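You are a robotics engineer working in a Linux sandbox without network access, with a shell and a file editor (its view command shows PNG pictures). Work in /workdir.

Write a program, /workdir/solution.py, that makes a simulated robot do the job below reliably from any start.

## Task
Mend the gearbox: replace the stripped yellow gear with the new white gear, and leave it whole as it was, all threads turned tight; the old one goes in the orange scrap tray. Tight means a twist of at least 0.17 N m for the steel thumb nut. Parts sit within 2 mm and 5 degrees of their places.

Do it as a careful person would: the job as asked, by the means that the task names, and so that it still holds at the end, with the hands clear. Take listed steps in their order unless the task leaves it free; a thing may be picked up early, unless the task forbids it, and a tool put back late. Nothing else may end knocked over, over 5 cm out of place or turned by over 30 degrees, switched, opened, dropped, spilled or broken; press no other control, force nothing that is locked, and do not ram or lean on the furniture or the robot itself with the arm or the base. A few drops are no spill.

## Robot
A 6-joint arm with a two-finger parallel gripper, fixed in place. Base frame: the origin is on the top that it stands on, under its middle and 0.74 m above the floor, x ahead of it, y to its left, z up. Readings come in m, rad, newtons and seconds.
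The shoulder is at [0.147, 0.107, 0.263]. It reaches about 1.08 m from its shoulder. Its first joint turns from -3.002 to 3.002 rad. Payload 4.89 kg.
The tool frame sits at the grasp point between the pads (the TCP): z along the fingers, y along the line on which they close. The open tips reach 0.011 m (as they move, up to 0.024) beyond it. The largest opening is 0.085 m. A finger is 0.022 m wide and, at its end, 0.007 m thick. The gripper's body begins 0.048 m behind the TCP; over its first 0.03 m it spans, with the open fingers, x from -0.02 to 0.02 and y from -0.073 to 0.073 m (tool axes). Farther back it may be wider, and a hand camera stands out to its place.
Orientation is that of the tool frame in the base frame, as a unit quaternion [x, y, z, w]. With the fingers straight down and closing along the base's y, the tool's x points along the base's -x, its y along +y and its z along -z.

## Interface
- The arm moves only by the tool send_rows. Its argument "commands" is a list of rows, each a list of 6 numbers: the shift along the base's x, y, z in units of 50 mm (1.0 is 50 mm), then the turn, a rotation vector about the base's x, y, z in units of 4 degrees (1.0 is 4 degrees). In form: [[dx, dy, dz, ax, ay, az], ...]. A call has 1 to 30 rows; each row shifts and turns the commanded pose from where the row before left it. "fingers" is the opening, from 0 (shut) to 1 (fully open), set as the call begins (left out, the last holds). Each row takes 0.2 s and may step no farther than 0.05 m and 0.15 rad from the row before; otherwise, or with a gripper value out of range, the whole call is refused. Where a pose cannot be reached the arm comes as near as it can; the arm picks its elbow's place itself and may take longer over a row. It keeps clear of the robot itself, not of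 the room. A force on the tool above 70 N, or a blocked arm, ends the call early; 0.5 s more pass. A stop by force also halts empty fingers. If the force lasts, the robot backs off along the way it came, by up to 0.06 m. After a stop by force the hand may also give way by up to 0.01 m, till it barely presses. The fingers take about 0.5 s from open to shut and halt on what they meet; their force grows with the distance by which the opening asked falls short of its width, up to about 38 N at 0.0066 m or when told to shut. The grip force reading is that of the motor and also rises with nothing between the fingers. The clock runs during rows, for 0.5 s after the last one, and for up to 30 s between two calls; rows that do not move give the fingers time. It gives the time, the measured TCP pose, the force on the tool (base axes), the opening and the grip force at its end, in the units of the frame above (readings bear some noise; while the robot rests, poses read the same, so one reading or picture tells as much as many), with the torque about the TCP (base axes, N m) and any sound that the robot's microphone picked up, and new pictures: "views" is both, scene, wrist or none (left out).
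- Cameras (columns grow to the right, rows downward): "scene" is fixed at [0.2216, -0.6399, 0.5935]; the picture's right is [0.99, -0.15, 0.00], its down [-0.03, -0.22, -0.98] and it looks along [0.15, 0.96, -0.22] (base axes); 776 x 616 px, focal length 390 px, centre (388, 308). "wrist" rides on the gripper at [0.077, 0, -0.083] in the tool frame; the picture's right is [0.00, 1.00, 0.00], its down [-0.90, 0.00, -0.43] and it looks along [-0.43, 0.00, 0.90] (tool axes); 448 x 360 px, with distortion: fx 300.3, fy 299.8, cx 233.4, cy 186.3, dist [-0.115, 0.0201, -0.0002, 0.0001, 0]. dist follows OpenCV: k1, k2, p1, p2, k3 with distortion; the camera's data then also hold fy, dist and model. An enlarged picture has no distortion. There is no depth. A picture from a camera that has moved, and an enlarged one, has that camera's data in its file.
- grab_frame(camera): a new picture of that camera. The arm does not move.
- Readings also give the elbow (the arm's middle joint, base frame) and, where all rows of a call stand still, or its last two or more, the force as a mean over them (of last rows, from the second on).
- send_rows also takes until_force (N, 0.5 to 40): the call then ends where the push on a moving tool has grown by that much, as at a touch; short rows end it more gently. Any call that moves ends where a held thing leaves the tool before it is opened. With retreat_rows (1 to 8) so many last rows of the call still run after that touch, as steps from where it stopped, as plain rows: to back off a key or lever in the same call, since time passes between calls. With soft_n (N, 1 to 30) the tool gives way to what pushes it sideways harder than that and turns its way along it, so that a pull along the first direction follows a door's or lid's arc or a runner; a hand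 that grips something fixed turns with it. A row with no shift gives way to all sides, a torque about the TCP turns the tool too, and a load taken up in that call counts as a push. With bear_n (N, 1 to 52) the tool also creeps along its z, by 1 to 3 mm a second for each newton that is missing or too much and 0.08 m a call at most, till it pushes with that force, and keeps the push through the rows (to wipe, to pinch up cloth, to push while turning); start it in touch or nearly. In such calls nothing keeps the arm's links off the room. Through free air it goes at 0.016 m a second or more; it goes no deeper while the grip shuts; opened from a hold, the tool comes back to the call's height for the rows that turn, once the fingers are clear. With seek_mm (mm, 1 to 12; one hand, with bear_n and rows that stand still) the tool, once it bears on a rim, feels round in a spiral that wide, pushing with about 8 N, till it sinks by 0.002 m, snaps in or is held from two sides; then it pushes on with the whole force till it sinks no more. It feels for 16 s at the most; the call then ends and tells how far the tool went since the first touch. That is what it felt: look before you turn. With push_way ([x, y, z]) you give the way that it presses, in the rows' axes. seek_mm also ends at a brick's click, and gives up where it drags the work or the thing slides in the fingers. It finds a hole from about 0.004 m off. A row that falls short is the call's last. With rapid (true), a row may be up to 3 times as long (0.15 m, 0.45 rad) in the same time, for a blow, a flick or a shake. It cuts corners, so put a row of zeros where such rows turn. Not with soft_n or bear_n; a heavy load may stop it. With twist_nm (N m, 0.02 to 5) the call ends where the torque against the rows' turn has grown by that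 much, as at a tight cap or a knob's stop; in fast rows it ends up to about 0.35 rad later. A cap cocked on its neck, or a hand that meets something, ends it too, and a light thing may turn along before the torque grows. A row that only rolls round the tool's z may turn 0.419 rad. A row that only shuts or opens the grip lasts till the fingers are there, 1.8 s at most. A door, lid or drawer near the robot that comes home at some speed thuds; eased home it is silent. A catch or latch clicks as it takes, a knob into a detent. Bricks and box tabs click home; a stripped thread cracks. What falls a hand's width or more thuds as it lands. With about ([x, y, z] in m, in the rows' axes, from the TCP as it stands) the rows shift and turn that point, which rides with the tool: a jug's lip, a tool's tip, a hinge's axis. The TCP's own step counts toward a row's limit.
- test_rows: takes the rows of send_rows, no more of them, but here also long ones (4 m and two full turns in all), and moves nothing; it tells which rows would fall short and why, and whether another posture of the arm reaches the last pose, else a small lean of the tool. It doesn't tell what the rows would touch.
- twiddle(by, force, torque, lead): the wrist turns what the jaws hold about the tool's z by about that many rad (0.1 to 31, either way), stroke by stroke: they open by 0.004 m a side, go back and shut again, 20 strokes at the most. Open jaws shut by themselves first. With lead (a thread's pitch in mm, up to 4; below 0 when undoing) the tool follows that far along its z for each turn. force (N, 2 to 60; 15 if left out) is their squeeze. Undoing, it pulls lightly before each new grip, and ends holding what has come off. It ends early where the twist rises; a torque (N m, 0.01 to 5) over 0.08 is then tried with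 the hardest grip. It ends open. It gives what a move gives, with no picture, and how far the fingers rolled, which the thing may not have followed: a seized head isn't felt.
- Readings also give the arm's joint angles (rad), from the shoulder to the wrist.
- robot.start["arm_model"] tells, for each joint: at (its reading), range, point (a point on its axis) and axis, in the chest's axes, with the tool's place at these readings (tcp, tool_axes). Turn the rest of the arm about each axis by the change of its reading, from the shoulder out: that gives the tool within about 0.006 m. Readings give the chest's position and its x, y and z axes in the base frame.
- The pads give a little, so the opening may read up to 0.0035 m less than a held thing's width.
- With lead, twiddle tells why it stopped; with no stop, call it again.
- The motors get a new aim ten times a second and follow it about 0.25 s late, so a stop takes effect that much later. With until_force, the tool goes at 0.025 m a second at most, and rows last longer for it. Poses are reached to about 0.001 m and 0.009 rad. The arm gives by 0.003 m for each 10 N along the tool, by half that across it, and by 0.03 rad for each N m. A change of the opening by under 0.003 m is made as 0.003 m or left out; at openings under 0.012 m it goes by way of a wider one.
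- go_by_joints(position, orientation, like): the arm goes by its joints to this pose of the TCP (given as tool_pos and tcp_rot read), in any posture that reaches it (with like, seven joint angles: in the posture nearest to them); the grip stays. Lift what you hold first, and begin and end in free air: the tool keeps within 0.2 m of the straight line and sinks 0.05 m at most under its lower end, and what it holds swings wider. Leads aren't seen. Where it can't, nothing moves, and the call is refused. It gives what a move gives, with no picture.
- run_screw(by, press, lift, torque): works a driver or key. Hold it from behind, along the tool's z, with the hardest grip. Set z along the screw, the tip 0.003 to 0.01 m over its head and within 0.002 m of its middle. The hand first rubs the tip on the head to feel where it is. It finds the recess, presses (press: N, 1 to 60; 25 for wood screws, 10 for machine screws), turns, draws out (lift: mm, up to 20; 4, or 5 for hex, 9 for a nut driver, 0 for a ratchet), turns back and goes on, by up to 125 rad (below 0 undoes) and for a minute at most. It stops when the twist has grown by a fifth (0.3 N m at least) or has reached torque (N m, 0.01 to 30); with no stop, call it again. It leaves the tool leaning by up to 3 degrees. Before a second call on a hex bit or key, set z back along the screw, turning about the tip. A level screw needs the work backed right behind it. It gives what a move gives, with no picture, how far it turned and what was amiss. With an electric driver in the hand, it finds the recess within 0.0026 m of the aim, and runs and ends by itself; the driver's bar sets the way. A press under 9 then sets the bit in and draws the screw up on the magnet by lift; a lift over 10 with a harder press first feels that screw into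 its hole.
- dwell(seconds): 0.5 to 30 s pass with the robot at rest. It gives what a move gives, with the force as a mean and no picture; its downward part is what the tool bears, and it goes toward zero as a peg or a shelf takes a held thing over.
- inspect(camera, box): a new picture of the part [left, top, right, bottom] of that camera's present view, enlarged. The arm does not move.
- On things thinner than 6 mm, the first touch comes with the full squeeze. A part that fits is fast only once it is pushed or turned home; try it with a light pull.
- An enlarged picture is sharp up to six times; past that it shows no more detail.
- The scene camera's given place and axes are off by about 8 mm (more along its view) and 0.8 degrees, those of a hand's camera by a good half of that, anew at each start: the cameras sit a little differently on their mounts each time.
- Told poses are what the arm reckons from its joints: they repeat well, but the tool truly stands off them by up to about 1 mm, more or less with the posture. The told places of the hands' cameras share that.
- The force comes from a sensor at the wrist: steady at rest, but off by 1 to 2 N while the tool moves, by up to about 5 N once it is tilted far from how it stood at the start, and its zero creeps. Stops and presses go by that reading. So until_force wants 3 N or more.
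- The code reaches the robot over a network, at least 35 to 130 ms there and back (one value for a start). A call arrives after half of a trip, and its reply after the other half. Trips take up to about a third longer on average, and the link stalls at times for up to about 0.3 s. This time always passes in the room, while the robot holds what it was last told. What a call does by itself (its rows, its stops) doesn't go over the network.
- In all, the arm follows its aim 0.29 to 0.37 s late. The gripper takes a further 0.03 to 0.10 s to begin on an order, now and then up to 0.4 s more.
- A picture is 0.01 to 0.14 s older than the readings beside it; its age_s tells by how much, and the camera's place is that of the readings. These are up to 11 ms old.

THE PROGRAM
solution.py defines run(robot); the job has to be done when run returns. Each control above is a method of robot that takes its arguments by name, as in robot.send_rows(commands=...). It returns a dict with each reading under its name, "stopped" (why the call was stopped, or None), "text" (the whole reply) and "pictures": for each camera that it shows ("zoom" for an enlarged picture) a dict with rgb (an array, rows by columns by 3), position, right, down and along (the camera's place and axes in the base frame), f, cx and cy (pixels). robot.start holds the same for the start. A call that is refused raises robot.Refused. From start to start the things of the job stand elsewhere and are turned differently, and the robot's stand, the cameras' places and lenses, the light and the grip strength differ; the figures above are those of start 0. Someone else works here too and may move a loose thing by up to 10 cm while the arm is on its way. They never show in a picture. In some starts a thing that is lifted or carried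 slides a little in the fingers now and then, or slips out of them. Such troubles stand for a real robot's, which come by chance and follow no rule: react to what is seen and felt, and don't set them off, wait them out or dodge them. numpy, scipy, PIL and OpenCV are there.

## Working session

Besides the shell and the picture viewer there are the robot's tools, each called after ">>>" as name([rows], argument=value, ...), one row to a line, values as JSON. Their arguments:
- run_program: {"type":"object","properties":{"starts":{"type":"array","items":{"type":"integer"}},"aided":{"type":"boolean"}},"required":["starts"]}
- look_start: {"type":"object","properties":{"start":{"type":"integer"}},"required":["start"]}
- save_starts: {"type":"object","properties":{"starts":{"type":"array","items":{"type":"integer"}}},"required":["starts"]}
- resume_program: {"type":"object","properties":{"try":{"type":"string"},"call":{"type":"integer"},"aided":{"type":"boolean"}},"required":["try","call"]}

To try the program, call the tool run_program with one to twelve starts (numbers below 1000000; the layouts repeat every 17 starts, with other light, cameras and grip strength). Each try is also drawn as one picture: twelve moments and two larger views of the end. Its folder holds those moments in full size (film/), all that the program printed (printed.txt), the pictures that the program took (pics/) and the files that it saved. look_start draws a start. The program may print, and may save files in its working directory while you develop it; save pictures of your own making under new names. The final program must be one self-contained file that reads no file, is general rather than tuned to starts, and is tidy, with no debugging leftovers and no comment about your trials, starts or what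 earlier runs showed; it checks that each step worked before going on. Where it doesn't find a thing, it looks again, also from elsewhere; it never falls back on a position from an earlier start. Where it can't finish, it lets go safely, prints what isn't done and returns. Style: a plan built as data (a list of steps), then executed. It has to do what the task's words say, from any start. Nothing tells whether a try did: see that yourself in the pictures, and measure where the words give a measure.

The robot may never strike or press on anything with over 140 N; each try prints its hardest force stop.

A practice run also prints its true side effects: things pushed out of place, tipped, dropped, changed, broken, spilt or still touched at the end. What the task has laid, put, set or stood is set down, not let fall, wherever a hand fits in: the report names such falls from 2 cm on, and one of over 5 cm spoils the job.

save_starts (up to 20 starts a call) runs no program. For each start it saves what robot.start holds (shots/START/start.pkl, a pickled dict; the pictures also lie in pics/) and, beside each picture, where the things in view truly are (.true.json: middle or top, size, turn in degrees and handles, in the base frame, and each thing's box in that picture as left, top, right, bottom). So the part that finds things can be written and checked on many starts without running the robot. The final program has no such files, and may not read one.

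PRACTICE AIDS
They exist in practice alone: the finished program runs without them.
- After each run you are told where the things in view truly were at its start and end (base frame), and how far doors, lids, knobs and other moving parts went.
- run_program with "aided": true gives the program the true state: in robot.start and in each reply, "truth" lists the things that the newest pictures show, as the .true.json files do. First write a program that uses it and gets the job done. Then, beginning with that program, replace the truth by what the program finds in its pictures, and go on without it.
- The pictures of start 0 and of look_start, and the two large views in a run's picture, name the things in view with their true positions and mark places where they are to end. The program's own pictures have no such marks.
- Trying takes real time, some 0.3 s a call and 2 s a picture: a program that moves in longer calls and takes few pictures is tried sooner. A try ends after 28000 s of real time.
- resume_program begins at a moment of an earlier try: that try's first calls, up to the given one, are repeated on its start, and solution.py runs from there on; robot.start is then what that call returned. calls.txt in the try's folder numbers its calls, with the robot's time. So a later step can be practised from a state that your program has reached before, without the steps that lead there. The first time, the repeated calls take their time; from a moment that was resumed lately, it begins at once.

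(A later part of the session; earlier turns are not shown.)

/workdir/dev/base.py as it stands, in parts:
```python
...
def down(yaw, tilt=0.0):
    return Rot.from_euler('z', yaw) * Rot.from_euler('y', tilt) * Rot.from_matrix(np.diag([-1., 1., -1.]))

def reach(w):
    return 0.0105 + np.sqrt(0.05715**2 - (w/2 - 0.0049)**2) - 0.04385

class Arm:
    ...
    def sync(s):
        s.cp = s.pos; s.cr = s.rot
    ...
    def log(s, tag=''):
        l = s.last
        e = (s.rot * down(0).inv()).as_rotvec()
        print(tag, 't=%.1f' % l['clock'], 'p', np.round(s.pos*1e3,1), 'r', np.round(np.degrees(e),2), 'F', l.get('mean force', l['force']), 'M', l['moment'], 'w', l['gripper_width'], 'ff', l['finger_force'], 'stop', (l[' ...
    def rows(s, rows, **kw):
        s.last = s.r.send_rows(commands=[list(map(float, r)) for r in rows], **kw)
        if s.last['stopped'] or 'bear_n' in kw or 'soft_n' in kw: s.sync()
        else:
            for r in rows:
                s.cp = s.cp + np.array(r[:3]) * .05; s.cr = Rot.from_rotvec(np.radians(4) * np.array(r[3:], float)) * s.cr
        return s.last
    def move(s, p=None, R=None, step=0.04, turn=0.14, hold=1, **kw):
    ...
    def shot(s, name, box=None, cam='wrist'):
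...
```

View /workdir/runs/007_start0/film.png

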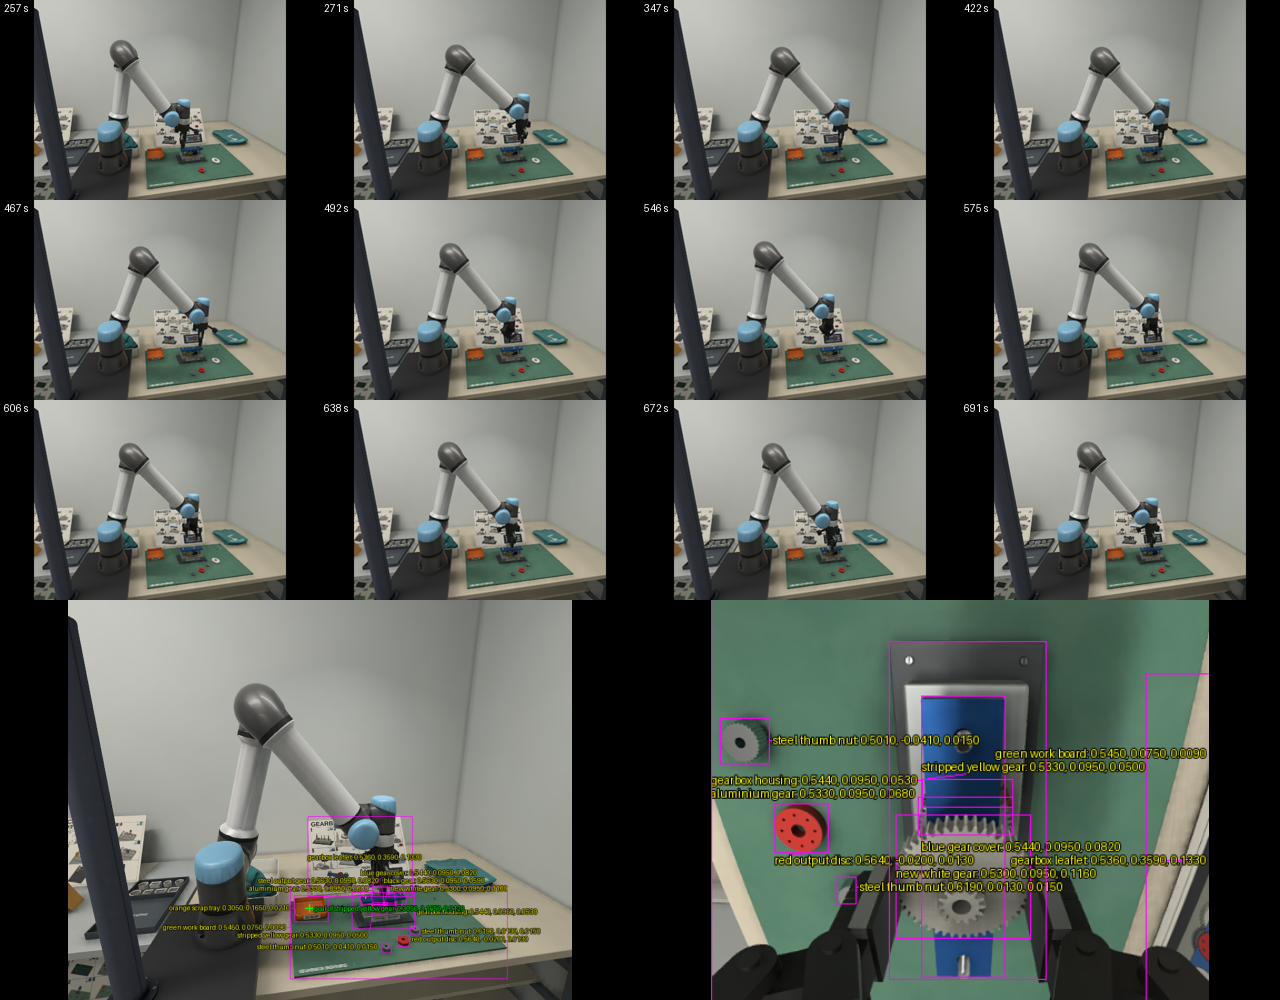

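```bash
cd /workdir; cat dev/base.py > solution.py; cat >> solution.py <<'EOF'

def run(robot):
    a = Arm(robot)
    np.set_printoptions(suppress=True)
    T = {t['name']: t for t in robot.start['truth']}
    d = T['red output disc']; yaw = np.radians(d['yaw'])
    Rz = Rot.from_euler('z', yaw)
    c = np.array(d['centre']) * [1, 1, 0] + Rz.apply([-0.019, 0, 0])
    a.move(a.cp * [1,1,0] + [0,0,0.36])
    k = 0
    for off, y, t in (([0,0,.36],0,0.3), ([0.15,0,.22],0,0.3), ([-0.18,0.05,.22],0,0.3), ([0,0,.15],0,0), ([0,0,.15],1.57,0), ([0,0,.15],1.57,-.4), ([0,0,.17],0,.45), ([0,0,.15],-1.57,0), ([0.03,0,.15],0,0)):
        a.move(c + Rz.apply(off), down(yaw + y, t), hold=2)
        a.shot('cal%d' % k)
        if k > 2: a.shot('cal%dz' % k, [113,90,353,282])
        k += 1
    w = np.array(T['new white gear']['centre']) * [1,1,0]
    for i, (y, z, dx) in enumerate(((0, .09, 0), (0, .09, .045), (1.57, .09, 0))):
        a.move(w + [0,0,z+.05*(i==0)] + Rz.apply([dx,0,0]), down(yaw + y))
        a.move(w + [0,0,z] + Rz.apply([dx,0,0]), down(yaw + y), hold=2)
        a.shot('white%d' % i); a.shot('white%dz' % i, [163,130 - 80*(i==1),303,242 - 80*(i==1)])
EOF
```

```text
(no output)
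```

>>> run_program(starts=[1,4,5,7,27,15], aided=true)

```text
start 1: the program ran to its end; ended at 38 s after 37 calls; force stops 0; side effects: none; picture: runs/008_start1/film.png
truly, at the start (base frame, m): new white gear middle [0.842, 0.092, 0.017], turned -145.0 degrees; black gear middle [0.564, 0.095, 0.059], turned 0.0 degrees; aluminium gear middle [0.534, 0.095, 0.068], turned 0.0 degrees; steel output gear middle [0.564, 0.095, 0.082], turned 0.0 degrees; blue gear cover middle [0.545, 0.095, 0.082], turned 0.0 degrees; red output disc middle [0.564, 0.095, 0.092], turned 0.0 degrees; steel thumb nut middle [0.485, 0.095, 0.093], turned 0.0 degrees; steel thumb nut middle [0.605, 0.095, 0.093], turned 0.0 degrees; stripped yellow gear middle [0.534, 0.095, 0.05], turned 0.0 degrees; gear scrap top [0.305, 0.165, 0.012], turned 0.0 degrees; gearbox housing middle [0.545, 0.095, 0.053], turned 0.0 degrees; green work board middle [0.545, 0.075, 0.009], turned 0.0 degrees
truly, at the end (base frame, m): new white gear middle [0.842, 0.092, 0.017], turned -145.0 degrees; black gear middle [0.564, 0.095, 0.059], turned 0.0 degrees; aluminium gear middle [0.534, 0.095, 0.068], turned 0.0 degrees; steel output gear middle [0.564, 0.095, 0.082], turned 0.0 degrees; blue gear cover middle [0.545, 0.095, 0.082], turned 0.0 degrees; red output disc middle [0.564, 0.095, 0.092], turned 0.0 degrees; steel thumb nut middle [0.485, 0.095, 0.093], turned 0.0 degrees; steel thumb nut middle [0.605, 0.095, 0.093], turned 0.0 degrees; stripped yellow gear middle [0.534, 0.095, 0.05], turned 0.0 degrees; gear scrap top [0.305, 0.165, 0.012], turned 0.0 degrees; folded teal t-shirt middle [0.987, 0.315, 0.031], turned 1.0 degrees; folded teal t-shirt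 middle [0.983, 0.318, 0.01], turned -1.0 degrees; gearbox housing middle [0.545, 0.095, 0.053], turned 0.0 degrees; green work board middle [0.545, 0.075, 0.009], turned 0.0 degrees

start 4: the program ran to its end; ended at 40 s after 37 calls; force stops 0; side effects: none; picture: runs/008_start4/film.png
truly, at the start (base frame, m): new white gear middle [0.864, 0.122, 0.015], turned 55.0 degrees; black gear middle [0.564, 0.095, 0.059], turned 0.0 degrees; aluminium gear middle [0.534, 0.095, 0.068], turned 0.0 degrees; steel output gear middle [0.564, 0.095, 0.082], turned 0.0 degrees; blue gear cover middle [0.545, 0.095, 0.082], turned 0.0 degrees; red output disc middle [0.564, 0.095, 0.092], turned 0.0 degrees; steel thumb nut middle [0.485, 0.095, 0.093], turned 0.0 degrees; steel thumb nut middle [0.605, 0.095, 0.093], turned 0.0 degrees; stripped yellow gear middle [0.534, 0.095, 0.05], turned 0.0 degrees; gear scrap top [0.305, 0.165, 0.012], turned 0.0 degrees; gearbox housing middle [0.545, 0.095, 0.053], turned 0.0 degrees; green work board middle [0.545, 0.075, 0.009], turned 0.0 degrees
truly, at the end (base frame, m): new white gear middle [0.864, 0.122, 0.015], turned 55.0 degrees; black gear middle [0.564, 0.095, 0.059], turned 0.0 degrees; aluminium gear middle [0.534, 0.095, 0.068], turned 0.0 degrees; steel output gear middle [0.564, 0.095, 0.082], turned 0.0 degrees; blue gear cover middle [0.545, 0.095, 0.082], turned 0.0 degrees; red output disc middle [0.564, 0.095, 0.092], turned 0.0 degrees; steel thumb nut middle [0.485, 0.095, 0.093], turned 0.0 degrees; steel thumb nut middle [0.605, 0.095, 0.093], turned 0.0 degrees; stripped yellow gear middle [0.534, 0.095, 0.05], turned 0.0 degrees; gear scrap top [0.305, 0.165, 0.012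], turned 0.0 degrees; folded teal t-shirt middle [0.987, 0.315, 0.031], turned 1.0 degrees; folded teal t-shirt middle [0.983, 0.318, 0.01], turned -1.0 degrees; gearbox leaflet middle [0.62, 0.347, 0.133], turned 0.0 degrees; gearbox housing middle [0.545, 0.095, 0.053], turned 0.0 degrees; green work board middle [0.545, 0.075, 0.009], turned 0.0 degrees

start 5: the program ran to its end; ended at 39 s after 37 calls; force stops 0; side effects: none; picture: runs/008_start5/film.png
truly, at the start (base frame, m): new white gear middle [0.702, 0.045, 0.017], turned 111.0 degrees; black gear middle [0.564, 0.095, 0.059], turned 0.0 degrees; aluminium gear middle [0.534, 0.095, 0.068], turned 0.0 degrees; steel output gear middle [0.564, 0.095, 0.082], turned 0.0 degrees; blue gear cover middle [0.545, 0.095, 0.082], turned 0.0 degrees; red output disc middle [0.564, 0.095, 0.092], turned 0.0 degrees; steel thumb nut middle [0.485, 0.095, 0.093], turned 0.0 degrees; steel thumb nut middle [0.605, 0.095, 0.093], turned 0.0 degrees; stripped yellow gear middle [0.534, 0.095, 0.05], turned 0.0 degrees; gear scrap top [0.305, 0.165, 0.012], turned 0.0 degrees; gearbox leaflet middle [0.47, 0.388, 0.133], turned -1.0 degrees; orange scrap tray middle [0.305, 0.165, 0.021], turned 0.0 degrees; teal t-shirt middle [0.071, 0.305, 0.039], its own corners (two of the hem, then the upper outer ends) [[0.152, 0.3, 0.006], [0.076, 0.282, 0.005], [0.055, 0.403, 0.005], [0.132, 0.232, 0.007]], the middle of its top edge [-0.021, 0.358, 0.006], 17% lying open; white basket middle [0.08, 0.315, 0.04], turned 90.0 degrees; gearbox housing middle [0.545, 0.095, 0.053], turned 0.0 degrees; green work board middle [0.545, 0.075, 0.009], turned 0.0 degrees
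truly, at the end (base frame, m): new white gear middle [0.702, 0.045, 0.017], turned 111.0 degrees; black gear middle [0.564, 0.095, 0.059], turned 0.0 degrees; aluminium gear middle [0.534, 0.095, 0.068], turned 0.0 degrees; steel output gear middle [0.564, 0.095, 0.082], turned 0.0 degrees; blue gear cover middle [0.545, 0.095, 0.082], turned 0.0 degrees; red output disc middle [0.564, 0.095, 0.092], turned 0.0 degrees; steel thumb nut middle [0.485, 0.095, 0.093], turned 0.0 degrees; steel thumb nut middle [0.605, 0.095, 0.093], turned 0.0 degrees; stripped yellow gear middle [0.534, 0.095, 0.05], turned 0.0 degrees; gear scrap top [0.305, 0.165, 0.012], turned 0.0 degrees; gearbox housing middle [0.545, 0.095, 0.053], turned 0.0 degrees; green work board middle [0.545, 0.075, 0.009], turned 0.0 degrees; folded teal t-shirt middle [0.988, 0.315, 0.031], turned 1.0 degrees; folded teal t-shirt middle [0.983, 0.318, 0.01], turned -1.0 degrees; gearbox leaflet middle [0.47, 0.388, 0.133], turned -1.0 degrees; orange scrap tray middle [0.305, 0.165, 0.021], turned 0.0 degrees

start 7: the program ran to its end; ended at 38 s after 37 calls; force stops 0; side effects: none; picture: runs/008_start7/film.png
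truly, at the start (base frame, m): new white gear middle [0.813, 0.121, 0.017], turned -147.0 degrees; black gear middle [0.564, 0.095, 0.059], turned 0.0 degrees; aluminium gear middle [0.534, 0.095, 0.068], turned 0.0 degrees; steel output gear middle [0.564, 0.095, 0.082], turned 0.0 degrees; blue gear cover middle [0.545, 0.095, 0.082], turned 0.0 degrees; red output disc middle [0.564, 0.095, 0.092], turned 0.0 degrees; steel thumb nut middle [0.485, 0.095, 0.093], turned 0.0 degrees; steel thumb nut middle [0.605, 0.095, 0.093], turned 0.0 degrees; stripped yellow gear middle [0.534, 0.095, 0.05], turned 0.0 degrees; gear scrap top [0.305, 0.165, 0.012], turned 0.0 degrees; gearbox housing middle [0.545, 0.095, 0.053], turned 0.0 degrees; green work board middle [0.545, 0.075, 0.009], turned 0.0 degrees; orange scrap tray middle [0.305, 0.165, 0.021], turned 0.0 degrees; gearbox leaflet middle [0.585, 0.352, 0.133], turned -2.0 degrees
truly, at the end (base frame, m): new white gear middle [0.813, 0.121, 0.017], turned -147.0 degrees; black gear middle [0.564, 0.095, 0.059], turned 0.0 degrees; aluminium gear middle [0.534, 0.095, 0.068], turned 0.0 degrees; steel output gear middle [0.564, 0.095, 0.082], turned 0.0 degrees; blue gear cover middle [0.545, 0.095, 0.082], turned 0.0 degrees; red output disc middle [0.564, 0.095, 0.092], turned 0.0 degrees; steel thumb nut middle [0.485, 0.095, 0.093], turned 0.0 degrees; steel thumb nut middle [0.605, 0.095, 0.093], turned 0.0 degrees; stripped yellow gear middle [0.534, 0.095, 0.05], turned 0.0 degrees; gear scrap top [0.305, 0.165, 0.012], turned 0.0 degrees; folded teal t-shirt middle [0.987, 0.315, 0.031], turned 1.0 degrees; folded teal t-shirt middle [0.983, 0.318, 0.01], turned -1.0 degrees; gearbox housing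 middle [0.545, 0.095, 0.053], turned 0.0 degrees; green work board middle [0.545, 0.075, 0.009], turned 0.0 degrees; gearbox leaflet middle [0.585, 0.352, 0.133], turned -2.0 degrees

start 27: the program ran to its end; ended at 39 s after 37 calls; force stops 0; side effects: none; picture: runs/008_start27/film.png
truly, at the start (base frame, m): new white gear middle [0.082, -0.68, 0.017], turned 102.0 degrees; black gear middle [0.095, -0.514, 0.059], turned -90.0 degrees; aluminium gear middle [0.095, -0.484, 0.068], turned -90.0 degrees; steel output gear middle [0.095, -0.514, 0.082], turned -90.0 degrees; blue gear cover middle [0.095, -0.495, 0.082], turned -90.0 degrees; red output disc middle [0.095, -0.514, 0.092], turned -90.0 degrees; steel thumb nut middle [0.095, -0.435, 0.093], turned -90.0 degrees; steel thumb nut middle [0.095, -0.555, 0.093], turned -90.0 degrees; stripped yellow gear middle [0.095, -0.484, 0.05], turned -90.0 degrees; gear scrap top [0.165, -0.255, 0.012], turned -90.0 degrees; gearbox housing middle [0.095, -0.495, 0.053], turned -90.0 degrees; green work board middle [0.075, -0.495, 0.009], turned -90.0 degrees; gearbox leaflet middle [0.366, -0.435, 0.133], turned -85.0 degrees
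truly, at the end (base frame, m): new white gear middle [0.082, -0.68, 0.017], turned 102.0 degrees; black gear middle [0.095, -0.514, 0.059], turned -90.0 degrees; aluminium gear middle [0.095, -0.484, 0.068], turned -90.0 degrees; steel output gear middle [0.095, -0.514, 0.082], turned -90.0 degrees; blue gear cover middle [0.095, -0.495, 0.082], turned -90.0 degrees; red output disc middle [0.095, -0.514, 0.092], turned -90.0 degrees; steel thumb nut middle [0.095, -0.435, 0.093], turned -90.0 degrees; steel thumb nut middle [0.095, -0.555, 0.093], turned -90.0 degrees; gear scrap top [0.165, -0.255, 0.012], turned -90.0 degrees; gearbox housing middle [0.095, -0.495, 0.053], turned -90.0 degrees; green work board middle [0.075, -0.495, 0.009], turned -90.0 degrees; folded teal t-shirt middle [0.316, -0.937, 0.031], turned -89.0 degrees; folded teal t-shirt middle [0.319, -0.933, 0.01], turned -91.0 degrees; gearbox leaflet middle [0.366, -0.435, 0.133], turned -85.0 degrees; orange scrap tray middle [0.165, -0.255, 0.021], turned -90.0 degrees

start 15: the program ran to its end; ended at 41 s after 37 calls; force stops 0; side effects: none; picture: runs/008_start15/film.png
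truly, at the start (base frame, m): new white gear middle [0.687, 0.042, 0.017], turned 51.0 degrees; black gear middle [0.564, 0.095, 0.059], turned 0.0 degrees; aluminium gear middle [0.534, 0.095, 0.068], turned 0.0 degrees; steel output gear middle [0.564, 0.095, 0.082], turned 0.0 degrees; blue gear cover middle [0.545, 0.095, 0.082], turned 0.0 degrees; red output disc middle [0.564, 0.095, 0.092], turned 0.0 degrees; steel thumb nut middle [0.485, 0.095, 0.093], turned 0.0 degrees; steel thumb nut middle [0.605, 0.095, 0.093], turned 0.0 degrees; stripped yellow gear middle [0.534, 0.095, 0.05], turned 0.0 degrees; gear scrap top [0.305, 0.165, 0.012], turned 0.0 degrees
truly, at the end (base frame, m): new white gear middle [0.687, 0.042, 0.017], turned 51.0 degrees; black gear middle [0.564, 0.095, 0.059], turned 0.0 degrees; aluminium gear middle [0.534, 0.095, 0.068], turned 0.0 degrees; steel output gear middle [0.564, 0.095, 0.082], turned 0.0 degrees; blue gear cover middle [0.545, 0.095, 0.082], turned 0.0 degrees; red output disc middle [0.564, 0.095, 0.092], turned 0.0 degrees; steel thumb nut middle [0.485, 0.095, 0.093], turned 0.0 degrees; steel thumb nut middle [0.605, 0.095, 0.093], turned 0.0 degrees; stripped yellow gear middle [0.534, 0.095, 0.05], turned 0.0 degrees; gear scrap top [0.305, 0.165, 0.012], turned 0.0 degrees; gearbox housing middle [0.545, 0.095, 0.053], turned 0.0 degrees; green work board middle [0.545, 0.075, 0.009], turned 0.0 degrees; gearbox leaflet middle [0.486, 0.403, 0.133], turned 9.0 degrees; orange scrap tray middle [0.305, 0.165, 0.021], turned 0.0 degrees; folded teal t-shirt middle [0.987, 0.315, 0.031], turned 1.0 degrees; folded teal t-shirt middle [0.983, 0.318, 0.01], turned -1.0 degrees
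```

```bash
ls -l --time-style=full-iso /workdir/runs
```

```text
total 44
drwxr-xr-x 3 agent agent 4096 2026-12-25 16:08:27.171468191 +0000 002_start10
drwxr-xr-x 4 agent agent 4096 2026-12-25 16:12:12.471458073 +0000 004_start0
drwxr-xr-x 4 agent agent 4096 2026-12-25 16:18:52.503440108 +0000 005_start0
drwxr-xr-x 4 agent agent 4096 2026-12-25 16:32:17.675403949 +0000 006_start0
drwxr-xr-x 4 agent agent 4096 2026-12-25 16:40:47.835381038 +0000 007_start0
drwxr-xr-x 4 agent agent 4096 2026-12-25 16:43:53.815372686 +0000 008_start1
drwxr-xr-x 4 agent agent 4096 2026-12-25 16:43:57.043372541 +0000 008_start15
drwxr-xr-x 4 agent agent 4096 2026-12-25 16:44:15.451371714 +0000 008_start27
drwxr-xr-x 4 agent agent 4096 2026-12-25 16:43:53.875372683 +0000 008_start4
drwxr-xr-x 4 agent agent 4096 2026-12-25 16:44:14.431371760 +0000 008_start5
drwxr-xr-x 4 agent agent 4096 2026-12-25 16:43:54.919372636 +0000 008_start7
```

```bash
cd /workdir; cat dev/base.py > solution.py; cat >> solution.py <<'EOF'

class Lost(Exception): pass
NAMES = dict(disc='red output disc', nut0='steel thumb nut', nut1='steel thumb nut', cover='blue gear cover', steel='steel output gear', alu='aluminium gear', black='black gear', yellow='stripped yellow gear', white='new white gear')
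# x, bottom z, diameter, height, tip over bottom
G = dict(disc=(.019,.087,.034,.009,.002), nut0=(-.06,.086,.024,.014,.003), nut1=(.06,.086,.024,.014,.003), cover=(0,.078,.03,.008,.001), steel=(.019,.068,.039,.027,.0015), alu=(-.011,.059,.043,.018,.0015), black=(.019,.05,.045,.018,.0015), yellow=(-.011,.041,.047,.018,.0015), white=(-.011,.041,.047,.018,.0015))
PARK = dict(disc=(.02,-.09), nut0=(-.045,-.085), nut1=(.07,-.135), cover=(-.17,-.075), steel=(.01,-.15), alu=(-.06,-.15), black=(-.14,-.145), yellow=(-.24,.07))
def run(robot):
    a = Arm(robot)
    np.set_printoptions(suppress=True)
    c = np.array([.545,.095,0]); Z = np.array([0,0,1.])
    cnt = [0]
    def shot(n, box=None):
        cnt[0] += 1; return a.shot('%03d_%s' % (cnt[0], n), box)
    def truth(name, near):
        r = robot.grab_frame(camera='wrist'); T = r['truth']
        L = [t for t in T if t['name'] == name]
        if not L:
            L = [t for t in robot.grab_frame(camera='scene')['truth'] if t['name'] == name]
        return min(L, key=lambda t: np.linalg.norm(np.array(t['centre'])[:2] - near[:2]))
    def chk():
        if a.last['gripper_width'] < 0.012 or 'left' in (a.last['stopped'] or ''):
            a.log('LOST'); print(a.last['text']); raise Lost()
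    def carry(p, **k):
        a.move(p, down(0), **k); chk()
    def pick(n, p, zb):
        d, tip = G[n][2], G[n][4]
        a.move(a.cp * [1,1,0] + [0,0,.15]); a.move([p[0], p[1], .15], down(0), fingers=(d+.016)/.085)
        if zb < .03:
            a.move([p[0], p[1], .09]); shot(n + '_lying', [163,130,303,242])
            t = truth(NAMES[n], p); print('lying', t); p = t['centre']
        a.move([p[0], p[1], zb + tip + reach(d)], down(0), hold=2)
        a.rows([[0]*6]*4, fingers=0); a.log('grip ' + n)
    def setdown(n, p):
        d, tip = G[n][2], G[n][4]
        z = .008 + tip + reach(d) + (.004 if n == 'yellow' else 0)
        carry(a.cp * [1,1,0] + [0,0,max(a.cp[2], .13)], step=.02); shot(n + '_hand', [143,170,323,314])
        carry([p[0], p[1], a.cp[2]], step=.02); shot(n + '_hand', [143,170,323,314])
        carry([p[0], p[1], z + .006], step=.02)
        a.rows([[0,0,-0.02,0,0,0]]*25, until_force=4); a.log('touch %s expected %.1f' % (n, z*1e3))
        a.rows([[0]*6]*3, fingers=min(1,(d+0.012)/0.085))
        a.move(a.cp + [0,0,.06])
    def landed(n, p):
        a.rows([[0]*6]*5, fingers=1); shot(n + '_lost')
        t = truth(NAMES[n], a.pos); print('LANDED', n, t)
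        if t['tilt'] > 3 or t['foot_top_z'][0] > .012: raise RuntimeError('not flat')
        return np.array(t['centre'])
    def stroke(sign, rad=5.6):
        n = int(np.ceil(rad / .41))
        a.rows([[0]*6]*2 + [[0,0,sign*rad/n/2/np.pi*.001/.05,0,0,sign*np.degrees(rad/n)/4]]*n, fingers=0, **({} if sign > 0 else dict(twist_nm=0.12))); a.log(' turn')
        if a.last['stopped']: return False
        a.rows([[0]*6]*2 + [[0,0,0,0,0,-sign*np.degrees(rad/n)/4]]*n, fingers=.034/.085)
        return True
    where = {}
    for n in ('disc','nut0','nut1','cover','steel','alu','black','yellow'):
        h = np.array(truth('gearbox housing', c)['centre']) * [1,1,0] if n != 'disc' else c
        p = h + [G[n][0],0,0]
        if 'nut' in n:
            a.move(a.cp * [1,1,0] + [0,0,.15]); a.move(p + .15*Z, down(0), fingers=.036/.085)
            a.move(None, down(-1.4)); a.move(None, down(-2.85))
            a.move(p + (.089 + reach(.024))*Z); a.log('nut')
            for i in range(6): stroke(1)
            for i in range(3):
                a.last = robot.twiddle(by=-15, force=30, lead=-1.0); a.log('tw'); print(a.last['text'].split('\n')[-3:]); a.sync()
                if a.last['finger_force']>5: break
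            a.move(a.cp + [0,0,.01])
        else: pick(n, p, G[n][1])
        for k in range(4):
            try:
                setdown(n, c + [*PARK[n], 0]); break
            except Lost:
                q = landed(n, p); pick(n, q, .008)
        where[n] = c + [*PARK[n], 0]
    a.move([.545,.095,.15], down(0), fingers=1); shot('bare'); shot('barez', [113,90,353,282])
    where['white'] = np.array([t for t in robot.start['truth'] if t['name'] == 'new white gear'][0]['centre'])
    for n in ('white','black','alu','steel','cover','nut0','nut1','disc'):
      for k in range(4):
        try:
            x, zb, d, H, tip = G[n]
            pick(n, where[n], .008)
            carry(a.cp * [1,1,0] + [0,0,.135], step=.02)
            carry(c + [x,0,.135], step=.02); shot(n + '_over'); shot(n + '_overz', [143,120,323,264]); shot(n + '_hand', [143,170,323,314])
            h = np.array(truth('gearbox housing', c)['centre']) * [1,1,0]
            t = np.array(truth(NAMES[n], a.pos)['centre']); off = (t - a.pos) * [1,1,0]; print('off', off, h)
            p = h + [x,0,0] - off * (np.abs(off) > .0011)
            top = dict(white=.084, black=.086, alu=.084, steel=.086, cover=.097, nut0=.097, nut1=.097, disc=.095)[n]
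            o = tip + reach(d)
            def trial(dx, dy, yaw, keep=False):
                print('TRIAL', n, dx, dy, yaw)
                a.move(p + [dx,dy,top+o+.014], down(np.radians(yaw))); chk()
                a.move(p + [dx,dy,top+o+.004]); a.log(' hover')
                a.move(p + [dx,dy,top+o-.007], step=0.001, hold=2, until_force=6); a.log(' in')
                if not a.last['stopped']:
                    a.move(p + [dx,dy,zb+o-.004], step=0.002, hold=0, until_force=6); a.log(' home %.1f' % ((zb+o)*1e3))
                chk()
                if not keep: a.move(a.cp * [1,1,0] + [0,0,top+o+.014], step=0.005); chk()
            if n == 'white':
                for y in (0, 2, 4, 6): trial(0, 0, y)
                for e in (0.001, -0.001, 0.002, -0.002): trial(0, e, 0)
                for e in (0.001, -0.001, 0.002, -0.002): trial(e, 0, 0)
                p = np.array(truth('gearbox housing', c)['centre']) * [1,1,0] + [x,0,0]
            elif n in ('black', 'steel', 'disc'):
                for y in (3, 6): trial(0, 0, y)
            trial(0, 0, 0, True)
            if 'nut' in n:
                for i in range(5):
                    a.last = robot.twiddle(by=15, force=20, lead=1.0, torque=.25); a.log('tw'); print(a.last['text'].split('\n')[-3:]); a.sync()
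                    print(truth(NAMES[n], a.pos))
                    if a.last['stopped']: break
            a.rows([[0]*6]*3, fingers=min(1,(d+0.012)/0.085)); shot(n + '_placed'); print(truth(NAMES[n], a.pos))
            a.move(a.cp * [1,1,0] + [0,0,.15])
            break
        except Lost:
            where[n] = landed(n, c)
EOF
```

```text
(no output)
```

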